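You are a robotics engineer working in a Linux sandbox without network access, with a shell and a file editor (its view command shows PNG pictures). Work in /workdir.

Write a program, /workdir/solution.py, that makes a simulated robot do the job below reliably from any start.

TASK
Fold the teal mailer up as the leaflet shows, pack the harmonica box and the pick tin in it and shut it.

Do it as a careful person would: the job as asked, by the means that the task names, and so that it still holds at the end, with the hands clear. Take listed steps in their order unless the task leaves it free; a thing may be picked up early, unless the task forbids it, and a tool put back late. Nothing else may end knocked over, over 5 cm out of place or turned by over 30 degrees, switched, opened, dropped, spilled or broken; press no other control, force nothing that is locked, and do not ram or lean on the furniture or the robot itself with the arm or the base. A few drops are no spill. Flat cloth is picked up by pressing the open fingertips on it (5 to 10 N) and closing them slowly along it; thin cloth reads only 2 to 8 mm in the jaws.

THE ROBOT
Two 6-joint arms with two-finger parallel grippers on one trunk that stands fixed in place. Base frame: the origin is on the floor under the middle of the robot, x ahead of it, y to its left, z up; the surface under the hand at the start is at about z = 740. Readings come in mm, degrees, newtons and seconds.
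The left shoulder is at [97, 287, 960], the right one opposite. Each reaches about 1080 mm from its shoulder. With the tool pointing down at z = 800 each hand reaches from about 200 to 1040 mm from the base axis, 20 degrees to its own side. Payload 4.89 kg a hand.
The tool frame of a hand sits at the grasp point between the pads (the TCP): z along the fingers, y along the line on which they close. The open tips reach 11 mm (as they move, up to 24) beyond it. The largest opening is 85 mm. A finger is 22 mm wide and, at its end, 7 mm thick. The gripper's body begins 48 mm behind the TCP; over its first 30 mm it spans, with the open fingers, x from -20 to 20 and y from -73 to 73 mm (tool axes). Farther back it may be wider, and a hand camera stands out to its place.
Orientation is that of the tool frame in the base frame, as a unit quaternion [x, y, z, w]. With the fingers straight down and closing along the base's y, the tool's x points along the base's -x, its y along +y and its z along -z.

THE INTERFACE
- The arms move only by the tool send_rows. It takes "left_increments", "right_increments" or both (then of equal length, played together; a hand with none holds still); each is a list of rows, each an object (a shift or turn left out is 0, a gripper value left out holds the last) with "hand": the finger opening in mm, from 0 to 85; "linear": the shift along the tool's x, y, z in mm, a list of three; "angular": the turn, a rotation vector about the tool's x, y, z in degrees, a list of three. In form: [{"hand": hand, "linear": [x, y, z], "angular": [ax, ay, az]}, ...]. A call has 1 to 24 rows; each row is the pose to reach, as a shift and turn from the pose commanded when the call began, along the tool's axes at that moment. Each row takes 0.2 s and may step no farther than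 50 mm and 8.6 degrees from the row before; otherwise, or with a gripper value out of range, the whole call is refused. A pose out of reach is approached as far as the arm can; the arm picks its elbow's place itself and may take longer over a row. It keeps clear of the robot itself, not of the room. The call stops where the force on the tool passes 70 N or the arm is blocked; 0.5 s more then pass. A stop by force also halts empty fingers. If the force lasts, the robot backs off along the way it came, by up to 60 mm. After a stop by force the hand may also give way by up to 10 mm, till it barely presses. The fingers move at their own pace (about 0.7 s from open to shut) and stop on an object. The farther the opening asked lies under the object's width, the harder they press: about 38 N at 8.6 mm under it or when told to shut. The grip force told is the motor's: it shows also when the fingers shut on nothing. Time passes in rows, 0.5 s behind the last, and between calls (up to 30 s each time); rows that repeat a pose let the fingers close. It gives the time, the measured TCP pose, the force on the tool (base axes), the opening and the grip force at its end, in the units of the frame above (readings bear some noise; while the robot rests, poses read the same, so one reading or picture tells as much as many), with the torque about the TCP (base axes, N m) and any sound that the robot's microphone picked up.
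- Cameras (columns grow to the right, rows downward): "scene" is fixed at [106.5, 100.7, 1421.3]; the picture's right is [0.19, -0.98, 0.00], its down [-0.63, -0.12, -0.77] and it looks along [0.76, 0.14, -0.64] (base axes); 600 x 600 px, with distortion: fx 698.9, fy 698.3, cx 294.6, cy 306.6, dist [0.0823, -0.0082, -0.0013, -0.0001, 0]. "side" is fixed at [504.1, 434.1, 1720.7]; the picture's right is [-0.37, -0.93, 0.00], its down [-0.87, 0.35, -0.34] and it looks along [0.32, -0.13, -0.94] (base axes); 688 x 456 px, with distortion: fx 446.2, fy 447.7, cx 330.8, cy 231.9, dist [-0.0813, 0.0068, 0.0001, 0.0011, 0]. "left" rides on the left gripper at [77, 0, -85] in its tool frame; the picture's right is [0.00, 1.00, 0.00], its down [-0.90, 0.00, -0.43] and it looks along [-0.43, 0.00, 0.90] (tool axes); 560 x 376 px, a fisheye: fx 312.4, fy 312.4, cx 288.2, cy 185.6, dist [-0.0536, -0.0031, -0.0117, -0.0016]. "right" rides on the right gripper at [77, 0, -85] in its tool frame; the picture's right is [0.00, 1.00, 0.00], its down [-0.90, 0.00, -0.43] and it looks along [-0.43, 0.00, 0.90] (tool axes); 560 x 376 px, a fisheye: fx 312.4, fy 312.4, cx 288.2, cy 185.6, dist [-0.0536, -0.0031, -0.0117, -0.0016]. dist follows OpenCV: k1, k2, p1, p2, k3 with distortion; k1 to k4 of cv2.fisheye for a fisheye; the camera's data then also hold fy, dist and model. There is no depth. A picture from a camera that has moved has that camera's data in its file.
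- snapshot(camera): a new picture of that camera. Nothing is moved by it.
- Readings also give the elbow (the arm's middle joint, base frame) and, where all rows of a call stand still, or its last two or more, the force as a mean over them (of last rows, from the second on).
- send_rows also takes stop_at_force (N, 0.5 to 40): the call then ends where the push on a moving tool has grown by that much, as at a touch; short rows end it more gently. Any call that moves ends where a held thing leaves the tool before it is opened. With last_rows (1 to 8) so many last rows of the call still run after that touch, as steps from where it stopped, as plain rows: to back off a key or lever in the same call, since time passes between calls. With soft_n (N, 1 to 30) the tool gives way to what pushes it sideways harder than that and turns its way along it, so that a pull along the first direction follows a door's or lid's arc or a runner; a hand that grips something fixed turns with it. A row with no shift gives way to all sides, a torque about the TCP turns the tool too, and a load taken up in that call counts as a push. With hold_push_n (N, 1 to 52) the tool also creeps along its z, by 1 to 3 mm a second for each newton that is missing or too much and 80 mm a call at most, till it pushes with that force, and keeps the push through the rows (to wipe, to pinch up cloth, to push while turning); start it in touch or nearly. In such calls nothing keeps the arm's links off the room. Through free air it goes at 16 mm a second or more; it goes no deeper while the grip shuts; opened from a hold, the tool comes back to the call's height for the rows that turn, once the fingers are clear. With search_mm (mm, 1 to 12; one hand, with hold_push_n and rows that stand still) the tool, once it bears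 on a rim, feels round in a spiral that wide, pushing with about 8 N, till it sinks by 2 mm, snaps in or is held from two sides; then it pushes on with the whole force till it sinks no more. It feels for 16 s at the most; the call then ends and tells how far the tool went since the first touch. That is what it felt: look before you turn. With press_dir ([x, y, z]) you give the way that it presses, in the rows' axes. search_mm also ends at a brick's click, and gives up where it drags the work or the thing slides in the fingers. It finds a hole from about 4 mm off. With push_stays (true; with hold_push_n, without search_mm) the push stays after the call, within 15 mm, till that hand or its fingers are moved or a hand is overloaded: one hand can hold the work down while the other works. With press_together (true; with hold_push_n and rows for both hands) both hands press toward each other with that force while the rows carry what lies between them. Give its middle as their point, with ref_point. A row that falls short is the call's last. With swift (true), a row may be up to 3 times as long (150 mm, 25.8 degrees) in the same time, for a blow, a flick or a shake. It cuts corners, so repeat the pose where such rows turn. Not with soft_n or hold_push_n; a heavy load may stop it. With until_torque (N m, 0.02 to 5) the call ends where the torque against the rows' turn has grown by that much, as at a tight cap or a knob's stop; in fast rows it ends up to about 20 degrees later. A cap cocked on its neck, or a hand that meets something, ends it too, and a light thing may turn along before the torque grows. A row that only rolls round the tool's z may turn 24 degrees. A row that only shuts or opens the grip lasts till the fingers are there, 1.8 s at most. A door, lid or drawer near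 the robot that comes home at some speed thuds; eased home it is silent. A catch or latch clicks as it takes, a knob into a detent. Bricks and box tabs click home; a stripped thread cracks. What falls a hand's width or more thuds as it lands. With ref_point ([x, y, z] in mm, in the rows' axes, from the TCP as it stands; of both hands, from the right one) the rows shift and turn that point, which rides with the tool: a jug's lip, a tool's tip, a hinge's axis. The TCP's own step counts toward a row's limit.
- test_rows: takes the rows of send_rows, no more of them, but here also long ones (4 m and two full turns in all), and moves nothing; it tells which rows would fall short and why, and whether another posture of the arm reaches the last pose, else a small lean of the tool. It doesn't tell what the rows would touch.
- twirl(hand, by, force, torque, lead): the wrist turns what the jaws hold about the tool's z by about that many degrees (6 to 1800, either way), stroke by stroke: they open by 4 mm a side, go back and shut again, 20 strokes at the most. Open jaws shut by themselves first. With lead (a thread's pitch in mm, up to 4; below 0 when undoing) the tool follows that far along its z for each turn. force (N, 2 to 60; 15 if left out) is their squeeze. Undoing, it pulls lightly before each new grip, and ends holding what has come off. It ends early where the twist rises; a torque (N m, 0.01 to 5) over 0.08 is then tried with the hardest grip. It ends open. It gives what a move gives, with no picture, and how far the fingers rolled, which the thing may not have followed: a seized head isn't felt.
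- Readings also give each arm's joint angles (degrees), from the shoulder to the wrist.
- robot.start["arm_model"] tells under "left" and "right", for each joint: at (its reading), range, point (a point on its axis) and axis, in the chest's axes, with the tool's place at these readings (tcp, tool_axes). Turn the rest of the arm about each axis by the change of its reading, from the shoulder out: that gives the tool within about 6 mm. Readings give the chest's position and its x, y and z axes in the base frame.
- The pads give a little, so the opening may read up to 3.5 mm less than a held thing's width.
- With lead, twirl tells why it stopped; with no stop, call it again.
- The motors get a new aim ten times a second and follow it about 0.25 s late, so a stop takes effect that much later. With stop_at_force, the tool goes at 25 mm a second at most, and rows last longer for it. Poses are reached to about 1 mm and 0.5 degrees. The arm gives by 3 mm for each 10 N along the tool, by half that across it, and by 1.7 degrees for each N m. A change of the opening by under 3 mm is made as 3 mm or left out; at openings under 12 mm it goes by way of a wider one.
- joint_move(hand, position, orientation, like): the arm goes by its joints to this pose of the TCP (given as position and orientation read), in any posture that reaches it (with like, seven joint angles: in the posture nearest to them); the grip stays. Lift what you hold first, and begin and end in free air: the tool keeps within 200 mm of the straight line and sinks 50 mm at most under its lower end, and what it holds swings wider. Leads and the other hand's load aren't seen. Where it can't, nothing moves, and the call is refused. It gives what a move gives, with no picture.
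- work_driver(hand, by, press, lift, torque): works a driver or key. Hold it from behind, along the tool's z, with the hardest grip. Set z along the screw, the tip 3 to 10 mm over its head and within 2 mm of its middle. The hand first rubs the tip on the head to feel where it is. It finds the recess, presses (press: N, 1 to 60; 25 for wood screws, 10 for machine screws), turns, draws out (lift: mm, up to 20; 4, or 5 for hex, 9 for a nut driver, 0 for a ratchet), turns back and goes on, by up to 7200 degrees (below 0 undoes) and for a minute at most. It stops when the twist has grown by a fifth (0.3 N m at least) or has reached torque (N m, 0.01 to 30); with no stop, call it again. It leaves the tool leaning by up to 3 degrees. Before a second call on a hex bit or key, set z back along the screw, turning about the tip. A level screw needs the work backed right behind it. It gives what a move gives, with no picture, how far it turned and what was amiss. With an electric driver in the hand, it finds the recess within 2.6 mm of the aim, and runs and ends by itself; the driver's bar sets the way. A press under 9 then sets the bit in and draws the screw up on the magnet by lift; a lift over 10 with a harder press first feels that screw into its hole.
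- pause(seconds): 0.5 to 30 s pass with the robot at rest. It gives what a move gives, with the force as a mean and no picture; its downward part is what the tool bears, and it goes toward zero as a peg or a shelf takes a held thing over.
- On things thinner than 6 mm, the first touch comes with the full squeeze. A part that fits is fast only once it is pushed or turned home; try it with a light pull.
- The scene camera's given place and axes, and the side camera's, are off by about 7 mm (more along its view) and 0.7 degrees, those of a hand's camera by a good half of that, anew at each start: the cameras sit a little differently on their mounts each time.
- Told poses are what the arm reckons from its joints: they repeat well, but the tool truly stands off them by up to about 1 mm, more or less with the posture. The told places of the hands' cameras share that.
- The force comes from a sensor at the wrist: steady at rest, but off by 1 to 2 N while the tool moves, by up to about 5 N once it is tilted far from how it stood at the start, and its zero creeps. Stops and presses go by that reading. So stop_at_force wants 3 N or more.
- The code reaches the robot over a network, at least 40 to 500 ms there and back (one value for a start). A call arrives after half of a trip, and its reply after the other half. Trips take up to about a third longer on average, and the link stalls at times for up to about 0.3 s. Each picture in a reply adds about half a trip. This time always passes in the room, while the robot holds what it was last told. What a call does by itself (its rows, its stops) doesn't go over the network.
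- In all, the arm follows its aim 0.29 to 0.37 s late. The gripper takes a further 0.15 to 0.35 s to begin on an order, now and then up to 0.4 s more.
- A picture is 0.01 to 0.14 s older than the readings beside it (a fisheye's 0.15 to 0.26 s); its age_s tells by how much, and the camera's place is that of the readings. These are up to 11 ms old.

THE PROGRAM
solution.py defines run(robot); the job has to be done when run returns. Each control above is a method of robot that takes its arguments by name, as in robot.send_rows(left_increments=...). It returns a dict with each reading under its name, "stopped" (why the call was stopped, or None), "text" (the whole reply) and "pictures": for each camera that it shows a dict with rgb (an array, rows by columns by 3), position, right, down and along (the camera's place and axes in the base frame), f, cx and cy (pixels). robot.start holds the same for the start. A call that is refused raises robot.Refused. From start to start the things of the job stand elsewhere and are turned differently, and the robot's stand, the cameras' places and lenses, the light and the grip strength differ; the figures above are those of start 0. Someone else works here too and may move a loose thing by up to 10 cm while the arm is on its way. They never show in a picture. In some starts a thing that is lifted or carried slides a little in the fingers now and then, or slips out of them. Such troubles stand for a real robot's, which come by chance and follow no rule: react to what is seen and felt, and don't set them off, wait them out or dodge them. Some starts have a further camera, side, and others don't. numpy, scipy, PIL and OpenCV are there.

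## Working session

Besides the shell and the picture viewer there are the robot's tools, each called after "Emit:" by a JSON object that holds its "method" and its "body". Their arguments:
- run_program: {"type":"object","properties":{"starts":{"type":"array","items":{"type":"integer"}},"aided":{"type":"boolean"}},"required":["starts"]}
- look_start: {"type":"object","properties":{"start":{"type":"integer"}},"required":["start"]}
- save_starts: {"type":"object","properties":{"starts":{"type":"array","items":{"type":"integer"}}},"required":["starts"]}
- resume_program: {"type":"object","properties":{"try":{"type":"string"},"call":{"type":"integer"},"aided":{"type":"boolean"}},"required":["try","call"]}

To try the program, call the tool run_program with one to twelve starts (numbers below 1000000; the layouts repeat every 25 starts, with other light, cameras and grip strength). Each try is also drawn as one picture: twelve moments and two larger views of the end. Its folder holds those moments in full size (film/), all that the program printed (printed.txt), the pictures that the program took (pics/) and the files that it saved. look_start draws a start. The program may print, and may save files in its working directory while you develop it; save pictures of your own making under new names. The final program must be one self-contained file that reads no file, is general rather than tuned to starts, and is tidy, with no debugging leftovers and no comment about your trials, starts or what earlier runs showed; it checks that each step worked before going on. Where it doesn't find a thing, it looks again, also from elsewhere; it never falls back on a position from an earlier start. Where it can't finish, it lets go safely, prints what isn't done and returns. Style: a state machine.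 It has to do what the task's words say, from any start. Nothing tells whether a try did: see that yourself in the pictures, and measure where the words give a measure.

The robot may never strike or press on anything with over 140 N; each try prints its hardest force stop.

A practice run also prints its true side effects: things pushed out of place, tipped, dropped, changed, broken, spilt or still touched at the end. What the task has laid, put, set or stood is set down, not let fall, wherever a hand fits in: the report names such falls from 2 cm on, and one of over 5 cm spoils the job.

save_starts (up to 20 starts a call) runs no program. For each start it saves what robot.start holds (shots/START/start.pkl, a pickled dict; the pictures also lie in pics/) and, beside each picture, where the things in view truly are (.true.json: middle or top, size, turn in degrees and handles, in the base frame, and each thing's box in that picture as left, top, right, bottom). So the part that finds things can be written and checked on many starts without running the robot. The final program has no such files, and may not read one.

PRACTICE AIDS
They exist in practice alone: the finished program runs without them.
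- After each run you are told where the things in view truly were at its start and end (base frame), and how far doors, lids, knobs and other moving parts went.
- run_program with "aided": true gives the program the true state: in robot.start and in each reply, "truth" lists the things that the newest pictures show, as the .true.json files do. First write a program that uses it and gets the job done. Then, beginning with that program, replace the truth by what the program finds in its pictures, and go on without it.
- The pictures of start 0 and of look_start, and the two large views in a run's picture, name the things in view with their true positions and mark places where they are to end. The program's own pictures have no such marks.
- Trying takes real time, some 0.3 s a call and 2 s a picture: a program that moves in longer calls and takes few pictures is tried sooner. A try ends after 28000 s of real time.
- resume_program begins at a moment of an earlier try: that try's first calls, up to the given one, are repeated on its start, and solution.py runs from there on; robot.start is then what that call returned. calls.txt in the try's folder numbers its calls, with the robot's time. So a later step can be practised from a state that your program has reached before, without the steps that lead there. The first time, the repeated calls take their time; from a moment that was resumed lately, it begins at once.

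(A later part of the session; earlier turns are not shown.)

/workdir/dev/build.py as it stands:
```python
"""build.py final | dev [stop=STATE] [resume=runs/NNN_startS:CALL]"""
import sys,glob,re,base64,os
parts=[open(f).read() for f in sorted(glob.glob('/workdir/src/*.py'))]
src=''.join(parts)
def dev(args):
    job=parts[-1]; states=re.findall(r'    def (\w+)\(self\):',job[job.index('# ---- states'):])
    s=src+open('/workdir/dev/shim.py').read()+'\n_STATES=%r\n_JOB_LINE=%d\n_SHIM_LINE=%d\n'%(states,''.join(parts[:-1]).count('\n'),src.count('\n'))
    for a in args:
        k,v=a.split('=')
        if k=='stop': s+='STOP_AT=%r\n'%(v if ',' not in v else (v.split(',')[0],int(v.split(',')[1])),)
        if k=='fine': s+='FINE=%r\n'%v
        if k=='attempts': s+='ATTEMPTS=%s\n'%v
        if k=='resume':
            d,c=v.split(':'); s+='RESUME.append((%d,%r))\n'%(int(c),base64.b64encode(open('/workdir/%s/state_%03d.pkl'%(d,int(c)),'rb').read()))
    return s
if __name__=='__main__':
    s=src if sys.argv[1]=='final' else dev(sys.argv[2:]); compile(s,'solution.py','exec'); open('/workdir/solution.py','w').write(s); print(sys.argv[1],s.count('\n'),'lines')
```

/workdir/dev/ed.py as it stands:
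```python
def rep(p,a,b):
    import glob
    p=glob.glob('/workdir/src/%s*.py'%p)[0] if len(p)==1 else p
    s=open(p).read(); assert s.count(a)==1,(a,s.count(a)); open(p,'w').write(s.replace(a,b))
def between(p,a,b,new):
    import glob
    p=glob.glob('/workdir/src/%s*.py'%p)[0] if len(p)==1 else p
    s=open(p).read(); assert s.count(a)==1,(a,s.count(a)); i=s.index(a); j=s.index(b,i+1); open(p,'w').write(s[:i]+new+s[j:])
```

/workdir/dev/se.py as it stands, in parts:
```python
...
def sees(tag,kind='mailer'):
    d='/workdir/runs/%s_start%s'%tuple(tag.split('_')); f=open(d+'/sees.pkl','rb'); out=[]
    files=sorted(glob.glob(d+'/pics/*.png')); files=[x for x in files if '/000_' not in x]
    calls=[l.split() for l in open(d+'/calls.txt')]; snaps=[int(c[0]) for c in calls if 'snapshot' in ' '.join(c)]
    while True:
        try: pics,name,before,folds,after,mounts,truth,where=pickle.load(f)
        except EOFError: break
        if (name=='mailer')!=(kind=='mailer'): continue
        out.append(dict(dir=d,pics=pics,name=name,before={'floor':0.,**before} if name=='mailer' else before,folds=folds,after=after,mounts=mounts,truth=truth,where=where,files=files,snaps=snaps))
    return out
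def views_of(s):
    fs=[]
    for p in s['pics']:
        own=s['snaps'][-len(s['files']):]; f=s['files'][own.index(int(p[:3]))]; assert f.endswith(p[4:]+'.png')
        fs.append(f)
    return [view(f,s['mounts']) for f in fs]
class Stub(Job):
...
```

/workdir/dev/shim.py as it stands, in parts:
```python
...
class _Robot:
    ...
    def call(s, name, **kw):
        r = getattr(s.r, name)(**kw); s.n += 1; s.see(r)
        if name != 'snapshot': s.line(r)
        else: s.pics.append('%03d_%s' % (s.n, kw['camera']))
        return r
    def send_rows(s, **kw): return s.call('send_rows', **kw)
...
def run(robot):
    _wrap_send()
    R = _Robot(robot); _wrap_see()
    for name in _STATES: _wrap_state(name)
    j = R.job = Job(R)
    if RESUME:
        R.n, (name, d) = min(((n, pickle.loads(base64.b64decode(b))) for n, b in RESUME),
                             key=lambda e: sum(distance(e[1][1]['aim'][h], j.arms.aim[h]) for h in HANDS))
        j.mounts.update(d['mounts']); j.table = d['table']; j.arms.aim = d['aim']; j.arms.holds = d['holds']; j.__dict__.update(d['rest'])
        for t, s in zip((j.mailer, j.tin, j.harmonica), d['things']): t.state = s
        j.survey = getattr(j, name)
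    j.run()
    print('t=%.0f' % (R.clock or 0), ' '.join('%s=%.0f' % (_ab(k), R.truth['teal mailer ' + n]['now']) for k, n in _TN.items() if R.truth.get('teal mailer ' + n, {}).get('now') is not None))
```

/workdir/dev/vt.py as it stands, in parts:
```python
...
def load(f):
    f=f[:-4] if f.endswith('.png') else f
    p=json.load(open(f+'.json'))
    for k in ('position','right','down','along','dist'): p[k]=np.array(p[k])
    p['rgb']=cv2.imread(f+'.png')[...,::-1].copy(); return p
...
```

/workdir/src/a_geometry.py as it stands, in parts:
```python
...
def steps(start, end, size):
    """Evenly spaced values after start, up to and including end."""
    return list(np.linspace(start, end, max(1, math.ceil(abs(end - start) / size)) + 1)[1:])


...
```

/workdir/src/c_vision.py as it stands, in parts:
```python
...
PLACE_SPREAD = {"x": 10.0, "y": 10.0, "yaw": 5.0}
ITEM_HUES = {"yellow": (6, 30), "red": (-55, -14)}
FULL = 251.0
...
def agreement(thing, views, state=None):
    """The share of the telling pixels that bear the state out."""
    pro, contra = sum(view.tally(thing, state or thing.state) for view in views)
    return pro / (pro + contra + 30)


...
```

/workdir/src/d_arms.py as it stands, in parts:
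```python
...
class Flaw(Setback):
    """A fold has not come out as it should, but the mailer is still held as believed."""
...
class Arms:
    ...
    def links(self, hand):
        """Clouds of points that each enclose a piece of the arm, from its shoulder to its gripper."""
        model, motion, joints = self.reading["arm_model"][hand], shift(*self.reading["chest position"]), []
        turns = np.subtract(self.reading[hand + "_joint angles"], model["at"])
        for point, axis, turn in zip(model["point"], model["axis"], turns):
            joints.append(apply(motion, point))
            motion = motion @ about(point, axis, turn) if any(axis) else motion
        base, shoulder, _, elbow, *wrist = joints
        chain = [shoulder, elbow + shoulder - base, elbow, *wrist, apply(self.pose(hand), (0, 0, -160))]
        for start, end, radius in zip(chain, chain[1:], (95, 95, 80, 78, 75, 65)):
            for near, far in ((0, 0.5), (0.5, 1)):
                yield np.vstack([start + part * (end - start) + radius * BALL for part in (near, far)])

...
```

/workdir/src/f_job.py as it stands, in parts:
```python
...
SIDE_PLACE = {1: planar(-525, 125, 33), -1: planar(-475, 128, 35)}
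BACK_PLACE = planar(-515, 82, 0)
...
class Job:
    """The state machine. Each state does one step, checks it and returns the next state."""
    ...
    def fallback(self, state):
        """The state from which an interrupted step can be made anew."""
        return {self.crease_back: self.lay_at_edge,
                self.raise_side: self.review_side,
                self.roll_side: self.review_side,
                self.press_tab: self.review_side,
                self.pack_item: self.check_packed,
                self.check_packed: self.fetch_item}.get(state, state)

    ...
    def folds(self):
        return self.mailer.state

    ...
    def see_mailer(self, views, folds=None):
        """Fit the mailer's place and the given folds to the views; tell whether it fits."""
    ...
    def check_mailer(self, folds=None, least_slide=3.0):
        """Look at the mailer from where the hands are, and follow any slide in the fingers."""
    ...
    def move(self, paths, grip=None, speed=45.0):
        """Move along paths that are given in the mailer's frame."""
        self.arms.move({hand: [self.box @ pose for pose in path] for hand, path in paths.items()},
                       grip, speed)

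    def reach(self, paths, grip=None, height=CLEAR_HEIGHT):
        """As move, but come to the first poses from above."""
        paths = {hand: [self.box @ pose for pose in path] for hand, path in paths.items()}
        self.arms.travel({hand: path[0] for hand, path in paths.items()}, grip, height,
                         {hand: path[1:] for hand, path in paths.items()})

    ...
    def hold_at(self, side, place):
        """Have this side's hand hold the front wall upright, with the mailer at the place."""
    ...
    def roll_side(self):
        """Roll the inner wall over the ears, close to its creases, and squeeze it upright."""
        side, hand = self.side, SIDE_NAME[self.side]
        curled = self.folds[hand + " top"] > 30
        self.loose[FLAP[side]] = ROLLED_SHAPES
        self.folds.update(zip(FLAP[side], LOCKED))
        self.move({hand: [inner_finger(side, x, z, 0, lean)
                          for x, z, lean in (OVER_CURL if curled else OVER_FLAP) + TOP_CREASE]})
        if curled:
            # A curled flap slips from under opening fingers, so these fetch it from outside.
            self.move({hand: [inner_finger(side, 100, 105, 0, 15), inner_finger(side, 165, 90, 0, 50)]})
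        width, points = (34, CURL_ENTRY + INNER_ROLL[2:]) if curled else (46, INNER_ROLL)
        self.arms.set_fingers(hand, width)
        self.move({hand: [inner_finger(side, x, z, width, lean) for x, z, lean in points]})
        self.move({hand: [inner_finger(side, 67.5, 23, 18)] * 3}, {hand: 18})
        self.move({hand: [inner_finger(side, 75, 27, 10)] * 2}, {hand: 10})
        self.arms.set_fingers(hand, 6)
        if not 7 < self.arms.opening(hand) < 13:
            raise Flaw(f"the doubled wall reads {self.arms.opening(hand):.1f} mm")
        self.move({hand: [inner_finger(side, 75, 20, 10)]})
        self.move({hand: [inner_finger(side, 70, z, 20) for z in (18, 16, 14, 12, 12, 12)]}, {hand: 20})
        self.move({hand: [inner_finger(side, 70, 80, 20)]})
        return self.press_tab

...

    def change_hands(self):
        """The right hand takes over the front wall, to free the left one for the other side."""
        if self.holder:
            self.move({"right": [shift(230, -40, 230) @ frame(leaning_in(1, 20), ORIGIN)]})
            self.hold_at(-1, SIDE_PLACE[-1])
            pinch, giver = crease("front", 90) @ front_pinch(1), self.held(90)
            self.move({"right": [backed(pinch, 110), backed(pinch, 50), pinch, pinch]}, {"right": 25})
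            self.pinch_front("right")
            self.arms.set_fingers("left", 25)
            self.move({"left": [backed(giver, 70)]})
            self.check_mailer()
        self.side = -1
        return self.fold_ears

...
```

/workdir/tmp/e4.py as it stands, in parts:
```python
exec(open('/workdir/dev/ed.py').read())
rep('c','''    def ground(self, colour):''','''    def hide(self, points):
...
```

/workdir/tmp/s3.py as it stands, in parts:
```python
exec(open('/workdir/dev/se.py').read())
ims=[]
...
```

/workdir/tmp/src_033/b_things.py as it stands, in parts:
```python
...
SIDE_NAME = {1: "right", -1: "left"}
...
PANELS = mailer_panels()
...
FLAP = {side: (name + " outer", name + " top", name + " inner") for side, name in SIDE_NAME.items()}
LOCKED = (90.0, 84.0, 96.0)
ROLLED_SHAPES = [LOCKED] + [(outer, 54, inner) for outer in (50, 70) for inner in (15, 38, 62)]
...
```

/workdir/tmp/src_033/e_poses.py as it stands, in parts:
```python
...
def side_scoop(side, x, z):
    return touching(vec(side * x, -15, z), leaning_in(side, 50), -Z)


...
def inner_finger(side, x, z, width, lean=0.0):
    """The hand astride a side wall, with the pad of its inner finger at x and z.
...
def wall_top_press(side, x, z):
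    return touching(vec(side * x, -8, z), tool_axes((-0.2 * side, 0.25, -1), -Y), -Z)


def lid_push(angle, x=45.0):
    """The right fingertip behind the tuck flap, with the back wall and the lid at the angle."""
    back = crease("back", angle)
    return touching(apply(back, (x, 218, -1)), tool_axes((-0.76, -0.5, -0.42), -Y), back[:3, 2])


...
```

View /workdir/tmp/a.png

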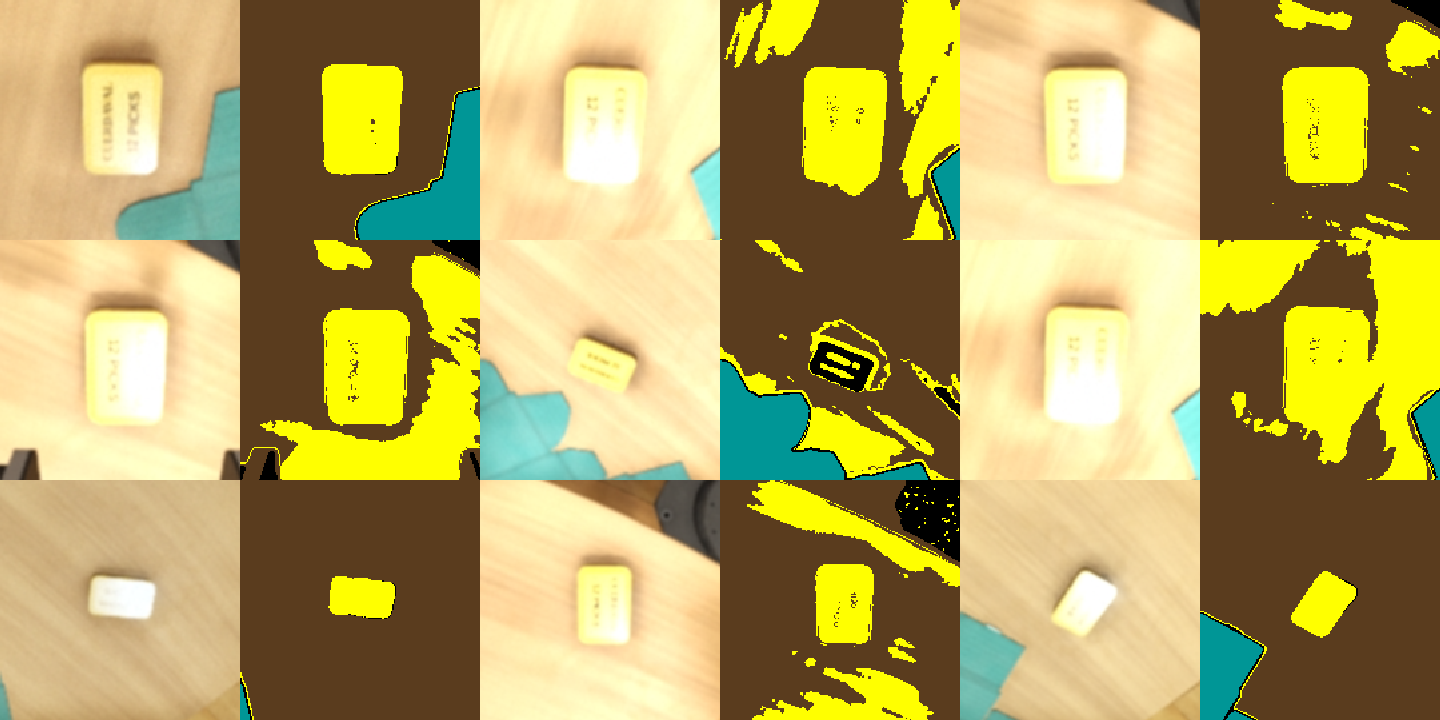

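```bash
cd /workdir && python3 - <<'E'
exec(open('dev/ed.py').read())
rep('c','"yellow": (6, 30)','"yellow": (6, 36)')
between('f','''        self.move({hand: [inner_finger(side, 70, 80, 20)]})
''','    def change_hands(self):','''        self.move({hand: [inner_finger(side, 70, 80, 20), wall_top_press(side, 80, 120)]
                   + [wall_view(side)] * 3})
        self.check_mailer({FLAP[side]: ROLLED_SHAPES})
        if self.folds[hand + " outer"] < 72:
            raise Flaw("the inner wall has sprung out")
        self.folds.update(zip(FLAP[side], LOCKED))
        return self.raise_back if side > 0 else self.press_tab

    def raise_back(self):
        """Push the back wall upright. Its ear only passes under a side that is not pressed home."""
        self.hold_at(-1, BACK_PLACE)
        start = self.folds["back"]
        self.reach({"right": [lid_push(start - 14, 170), lid_push(start - 10)]}, {"right": 0}, height=150)
        self.move({"right": [lid_push(angle) for angle in steps(start - 10, 96, 10) + [96, 96, 85, 72]]
                   + [lid_push(72, 170)] * 3}, speed=28)
        self.folds["back"] = 88.0
        self.check_mailer({"back": range(40, 95, 8), "lid": (0, 25), "tuck": (0,)}, least_slide=10)
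        if self.folds["back"] < 80:
            raise Flaw("the back wall does not stay up")
        return self.press_tab

    def press_tab(self):
        """Press on the doubled wall until its tab has clicked into the floor."""
        side, hand = self.side, SIDE_NAME[self.side]
        self.move({hand: [wall_view(side)] + [wall_top_press(side, 83.5, z) for z in (120, 74, 74)]},
                  {hand: 0})
        for depth in (55, 51, 47):
            self.move({hand: [wall_top_press(side, x, z) for x in (83.5, 81)
                              for z in (72, depth, depth, depth, 72)]}, speed=12)
            if self.arms.clicked:
                break
        self.move({hand: [wall_top_press(side, 80, 120)] + [wall_view(side)] * 3})
        self.check_mailer({FLAP[side]: ROLLED_SHAPES})
        if self.folds[hand + " outer"] < (70 if self.arms.clicked else 82):
            raise Flaw("the tab has not caught")
        self.folds.update(zip(FLAP[side], LOCKED))
        self.arms.clicked = False
        self.loose = {"back": range(25, 95, 8), "front": (45, 70, 90)} if side > 0 else {}
        return self.change_hands if side > 0 else self.fold_tuck

    def review_side(self):
        """See how far the side has got after a setback."""
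        side, hand = self.side, SIDE_NAME[self.side]
        self.hold_at(-side, SIDE_PLACE[side])
        self.reach({hand: [side_scoop(side, 215, 110)] * 3}, {hand: 0})
        self.check_mailer({folds: angles for folds, angles in self.loose.items() if hand in str(folds)})
        outer = self.folds[hand + " outer"]
        if outer > 78:
            return self.raise_back if side > 0 and self.folds["back"] < 80 else self.press_tab
        return self.raise_side if outer > 30 else self.fold_ears

''')
rep('f','''                self.press_tab: self.review_side,
''','''                self.raise_back: self.review_side,
                self.press_tab: self.review_side,
''')
rep('e','''def lid_push(angle''','''def wall_view(side):
    return wall_top_press(side, 190, 170)


def lid_push(angle''')
E
sed -n 60,100p dev/se.py; sed -n 1,200p dev/mk.py | head -70
```

```text
"""mk.py START [v] : kinematic mock of the whole job with stubbed vision"""
import sys,os,glob,json,pickle,traceback
sys.path.insert(0,'/workdir/dev')
import model as MD, lib0, mock
import numpy as np
parts=[open(f).read() for f in sorted(glob.glob('/workdir/src/*.py'))]
JL=''.join(parts[:-1]).count('\n')
LEAF=35
def simulate(n,hook=None):
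    g={}; exec(compile(''.join(parts),'SRC','exec'),g)
    th={}
    for f in glob.glob(f'/workdir/shots/{n}/pics/*.true.json'):
        for t in json.load(open(f))['things']: th[t['name']]=t
    edge=213 if n%25 in (0,1,6,7,8,11,15,21) else 113 if n%25==17 else 164
    m=mock.Mock(n); Job=g['Job']; tags=[]
    send=m.send_rows
    def send_rows(**kw):
        fs=[f for f in traceback.extract_stack() if f.filename=='SRC' and f.lineno>JL and f.name not in('run','move','reach')]
        i0=len(m.log); r=send(**kw); r['stopped']=None
        for h in lib0.HANDS:
            if h+'_increments' in kw:
                prev=np.zeros(3); pr=np.eye(3)
                for row in kw[h+'_increments']:
                    R=g['rotation'](row['angular']); assert np.linalg.norm(row['linear']-prev)<=50 and np.linalg.norm(lib0.rotvec(pr.T@R))<=8.6
                    prev=np.array(row['linear']); pr=R
        names=[f.name for f in fs]
        for h in lib0.HANDS:
            if r[h+'_opening']<7: r[h+'_opening']=9.3 if 'roll_side' in names and h==g['SIDE_NAME'][job.side] else 6.6 if 'fold_wings' in names else 3.
        r['heard']='click'
        tags.append(('>'.join('%s:%d'%(f.name,f.lineno-JL) for f in fs[-2:]),i0,len(m.log),dict(job.folds),r['clock']))
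        return r
    m.send_rows=send_rows
    def grasp(s,hand,width,least,most):
        s.set_fingers(hand,width)
        if width>0: m.w[hand]=width+4.5
    g['Arms'].grasp=grasp
    Job.look=lambda s,*c:[None]*len(c or 'abc')
    Job.see_mailer=lambda s,*a,**k:True
    def see_item(s,item,*a,**k):
        if not hasattr(item,'seen'):
            t=th[item.name]; item.state.update(x=t['centre'][0],y=t['centre'][1],yaw=t['yaw']); item.seen=1
        return True
    Job.see_item=see_item
    drag=Job.drag
    def dr(s,presses,motions,*a,**k):
        drag(s,presses,motions,*a,**k)
        if 'fetch' in traceback.extract_stack()[-2].name: s.harmonica.put(motions[-1]@s.harmonica.pose())
    Job.drag=dr
    def search(thing,*a,**k):
        t=th['teal mailer']; thing.state.update(x=t['centre'][0],y=t['centre'][1],yaw=t['yaw'])
    g['search']=search; g['refine']=lambda *a,**k:(999,dict(x=0,y=0)); g['agreement']=lambda *a,**k:1.
    g['find_table_edge']=lambda v:(g['planar'](0,0,-135,740)@g['shift'](0,edge,0),1.)
    job=Job(m)
    if hook: hook(g,job,m)
    job.run()
    return g,m,tags,edge,th
def leaf(h,M,w,edge):
    Q=lib0.app(M,MD.gcloud(w)[0][::5]); a=MD.armpts(h,M); P=np.vstack([np.c_[Q,np.zeros(len(Q))],a])
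    u=(P[:,0]+P[:,1])/2**.5; v=(P[:,0]-P[:,1])/2**.5-edge; z=P[:,2]-740
    d=np.sqrt(np.maximum(330+.25*z-v,0)**2+np.maximum(np.maximum(570-u,u-1040),0)**2+np.maximum(z-330,0)**2)-P[:,3]
    d2=np.sqrt(np.maximum(385+.2*z-v,0)**2+np.maximum(np.maximum(475-u,u-1040),0)**2+np.maximum(z-330,0)**2)-P[:,3]
    return min(d.min(),d2.min())
def report(n,verbose,hook=None,only=None):
    g,m,tags,edge,th=simulate(n,hook); H=lib0.HANDS
    print('start',n,'edge',edge,'clock %.0f calls %d'%(m.st['clock'],m.calls))
    for tag,i0,i1,folds,clock in tags:
        if only and not any(o in tag for o in only): continue
        L=m.log[i0:i1]; S=L[::3]+L[-1:]
        hg=min(MD.handgap(P['left'],w['left'],P['right'],w['right']) if g['distance'](P['left'],P['right'])<520 else (200,'far') for P,w in S)
        K={h:[lib0.ik(h,P[h]) for P,w in m.log[max(0,i0-1):i1]] for h in H}
```

```bash
cd /workdir && python3 dev/mk.py 0 2>&1 | tail -12 | cut -c1-200; python3 dev/mk.py 17 2>&1 | tail -8 | cut -c1-200;  python3 dev/mk.py 2 v only=roll_side,raise_back,press_tab,change_hands 2>&1 | cut -c1-170 | tail -42
```

```text
The mailer is packed and shut.
start 0 edge 213 clock 338 calls 125
The mailer is packed and shut.
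start 17 edge 113 clock 351 calls 128
The mailer is packed and shut.
start 2 edge 164 clock 341 calls 126
roll_side:420                              t105 n16 h  34 [ -7  24 121 135  62  69] [ 35  40  83 123  90  47] 
roll_side:426                              t106 n 1 h  23 [ -7  24 121 135  62  69] [ 35  40  83 123  90  47] 
roll_side:427                              t108 n 6 h  38 [ -7  24 121 135  62  69] [ 35  44  84 128  90  47] 
roll_side:428                              t110 n 3 h  47 [ -7  24 121 135  62  69] [ 35  43  84 128  90  47] 
roll_side:429                              t111 n 2 h  51 [ -7  24 121 135  62  69] [ 35  43  85 128  90  47] 
roll_side:430                              t112 n 1 h  51 [ -7  24 121 135  62  69] [ 35  43  85 128  90  47] 
roll_side:433                              t113 n 1 h  50 [ -7  24 121 135  62  69] [ 35  43  85 128  90  47] 
roll_side:434                              t115 n 6 h  49 [ -7  24 121 135  62  69] [ 35  44  85 129  90  47] 
roll_side:435                              t118 n10 h  39 [ -7  24 121 135  62  69] [ 28  17 109 144  90  41] 
raise_back:445>hold_at:195                 t122 n12 h 166 [ -6  28 109 113  72  35] [ 28  17 109 144  90  41] 
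raise_back:447                             t126 n15 h 198 [ -6  28 109 113  72  35] [  7  50 107 191  30  54] 
raise_back:448                             t131 n24 h  77 [ -6  28 109 113  72  35] [  8  32 130 198  31  56] 
raise_back:448                             t133 n 3 h 222 [ -6  28 109 113  72  35] [  6  30 134 197  30  53] 
press_tab:459                              t136 n14 h  36 [ -6  28 109 113  72  35] [ 47  36  94 141 104  92] 
press_tab:462                              t140 n14 h  34 [ -6  28 109 113  72  35] [ 47  36  94 141 104  92] 
press_tab:466                              t142 n 7 h  38 [ -6  28 109 113  72  35] [ 47  16 108 135 104  92] 
change_hands:489                           t144 n 2 h 154 [ -6  28 109 113  72  35] [ 45   5 119 144  90  90] 
change_hands:490>hold_at:195               t147 n12 h 150 [ -2  22 127 142  61  76] [ 45   5 119 144  90  90] 
change_hands:492                           t152 n20 h  45 [ -2  22 127 142  61  76] [ 31  36 110 164  70 -45] 
change_hands:493>pinch_front:175           t153 n 1 h  45 [ -2  22 127 142  61  76] [ 31  36 110 164  70 -45] 
change_hands:494                           t154 n 1 h  45 [ -2  22 127 142  61  76] [ 31  36 110 164  70 -45] 
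change_hands:495                           t155 n 2 h  74 [ -7  13 124 128  61  71] [ 31  36 110 164  70 -45] 
roll_side:420                              t183 n17 h  44 [  9  18 127 159  90  -1] [ 31  36 110 164  70 -45] 
roll_side:426                              t185 n 1 h  43 [  9  18 127 159  90  -1] [ 31  36 110 164  70 -45] 
roll_side:427                              t187 n 6 h  47 [  9  26 128 167  90  -1] [ 31  36 110 164  70 -45] 
roll_side:428                              t188 n 3 h  51 [  9  24 128 166  90  -1] [ 31  36 110 164  70 -45] 
roll_side:429                              t189 n 2 h  57 [  9  24 128 166  90  -1] [ 31  36 110 164  70 -45] 
roll_side:430                              t191 n 1 h  57 [  9  24 128 166  90  -1] [ 31  36 110 164  70 -45] 
roll_side:433                              t192 n 1 h  54 [  9  25 128 167  90  -1] [ 31  36 110 164  70 -45] 
roll_side:434                              t194 n 6 h  50 [  9  26 128 168  90  -1] [ 31  36 110 164  70 -45] 
roll_side:435                              t196 n 9 h  51 [-11   4 122 136  75 -18] [ 31  36 110 164  70 -45] 
press_tab:459                              t199 n 7 h  69 [  3  17 127 156  77  -5] [ 31  36 110 164  70 -45] 
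press_tab:462                              t202 n14 h  65 [  3  17 127 157  77  -4] [ 31  36 110 164  70 -45] 
press_tab:466                              t205 n 7 h  75 [-11   4 122 136  75 -18] [ 31  36 110 164  70 -45] 
```

```bash
cd /workdir && cat > tmp/mr.py <<'E'
exec(open('/workdir/dev/se.py').read())
import os
from multiprocessing import Pool
def one(d):
    tag=d.split('/')[-1].replace('_start','_'); out=[]
    for s in sees(tag):
        try: V=views_of(s)
        except Exception: continue
        j=Stub(s['before']); ok=j.see_mailer(V,s['folds'])
        dif=max(abs(j.folds[k]-s['after'].get(k,0)) for k in PANELS)
        out.append((tag,s['pics'][0][:3],s['where'][:22],ok,round(float(agreement(j.mailer,V)),2),round(math.hypot(j.folds['x']-s['after']['x'],j.folds['y']-s['after']['y']),1),round(dif)))
    return out
R=sum(Pool(2).map(one,[d for r in sys.argv[1:] for d in sorted(glob.glob('/workdir/runs/%s_start*'%r)) if os.path.exists(d+'/sees.pkl')]),[])
print(len(R),'failed',[r for r in R if not r[3]]); print('low',sorted(R,key=lambda r:r[4])[:4]); print('changed',[r for r in R if r[5]>1 or r[6]>4])
E
python3 tmp/mr.py 030 033
```

```text
284 failed []
low [('030_8', '195', 'pack:520>check_mailer:', True, 0.96, 0.0, 0), ('030_0', '060', 'raise_side:379>check_m', True, 0.97, 0.0, 0), ('030_0', '108', 'raise_side:379>check_m', True, 0.97, 0.0, 0), ('030_17', '156', 'raise_side:379>check_m', True, 0.97, 0.0, 0)]
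changed [('033_141', '101', 'raise_back:472>check_m', True, 0.99, 1.2, 1), ('033_141', '108', 'raise_back:472>check_m', True, 0.99, 1.9, 2), ('033_141', '115', 'raise_back:472>check_m', True, 0.99, 1.6, 2)]
```

```bash
cd /workdir && python3 - <<'E'
s=open('dev/shim.py').read()
if 'readings.pkl' not in s:
    s=s.replace("        else: s.pics.append('%03d_%s' % (s.n, kw['camera']))\n","        else: s.pics.append('%03d_%s' % (s.n, kw['camera'])); open('readings.pkl', 'ab').write(pickle.dumps((s.pics[-1], {k: v for k, v in r.items() if k.startswith(('left_', 'right_', 'chest'))}, s.job.holder)))\n")
    s=s.replace("    j = R.job = Job(R)\n","    j = R.job = Job(R)\n    j.arms.reading.setdefault('arm_model', _MODEL)\n")
    import pickle
    s+="_MODEL=%r\n"%pickle.load(open('shots/134/start.pkl','rb'))['arm_model']
    open('dev/shim.py','w').write(s)
E
python3 dev/build.py dev && rm -rf tmp/src_034 && cp -r src tmp/src_034 && awk 'length>110' src/*.py | wc -l
```

```text
dev 1508 lines
0
```

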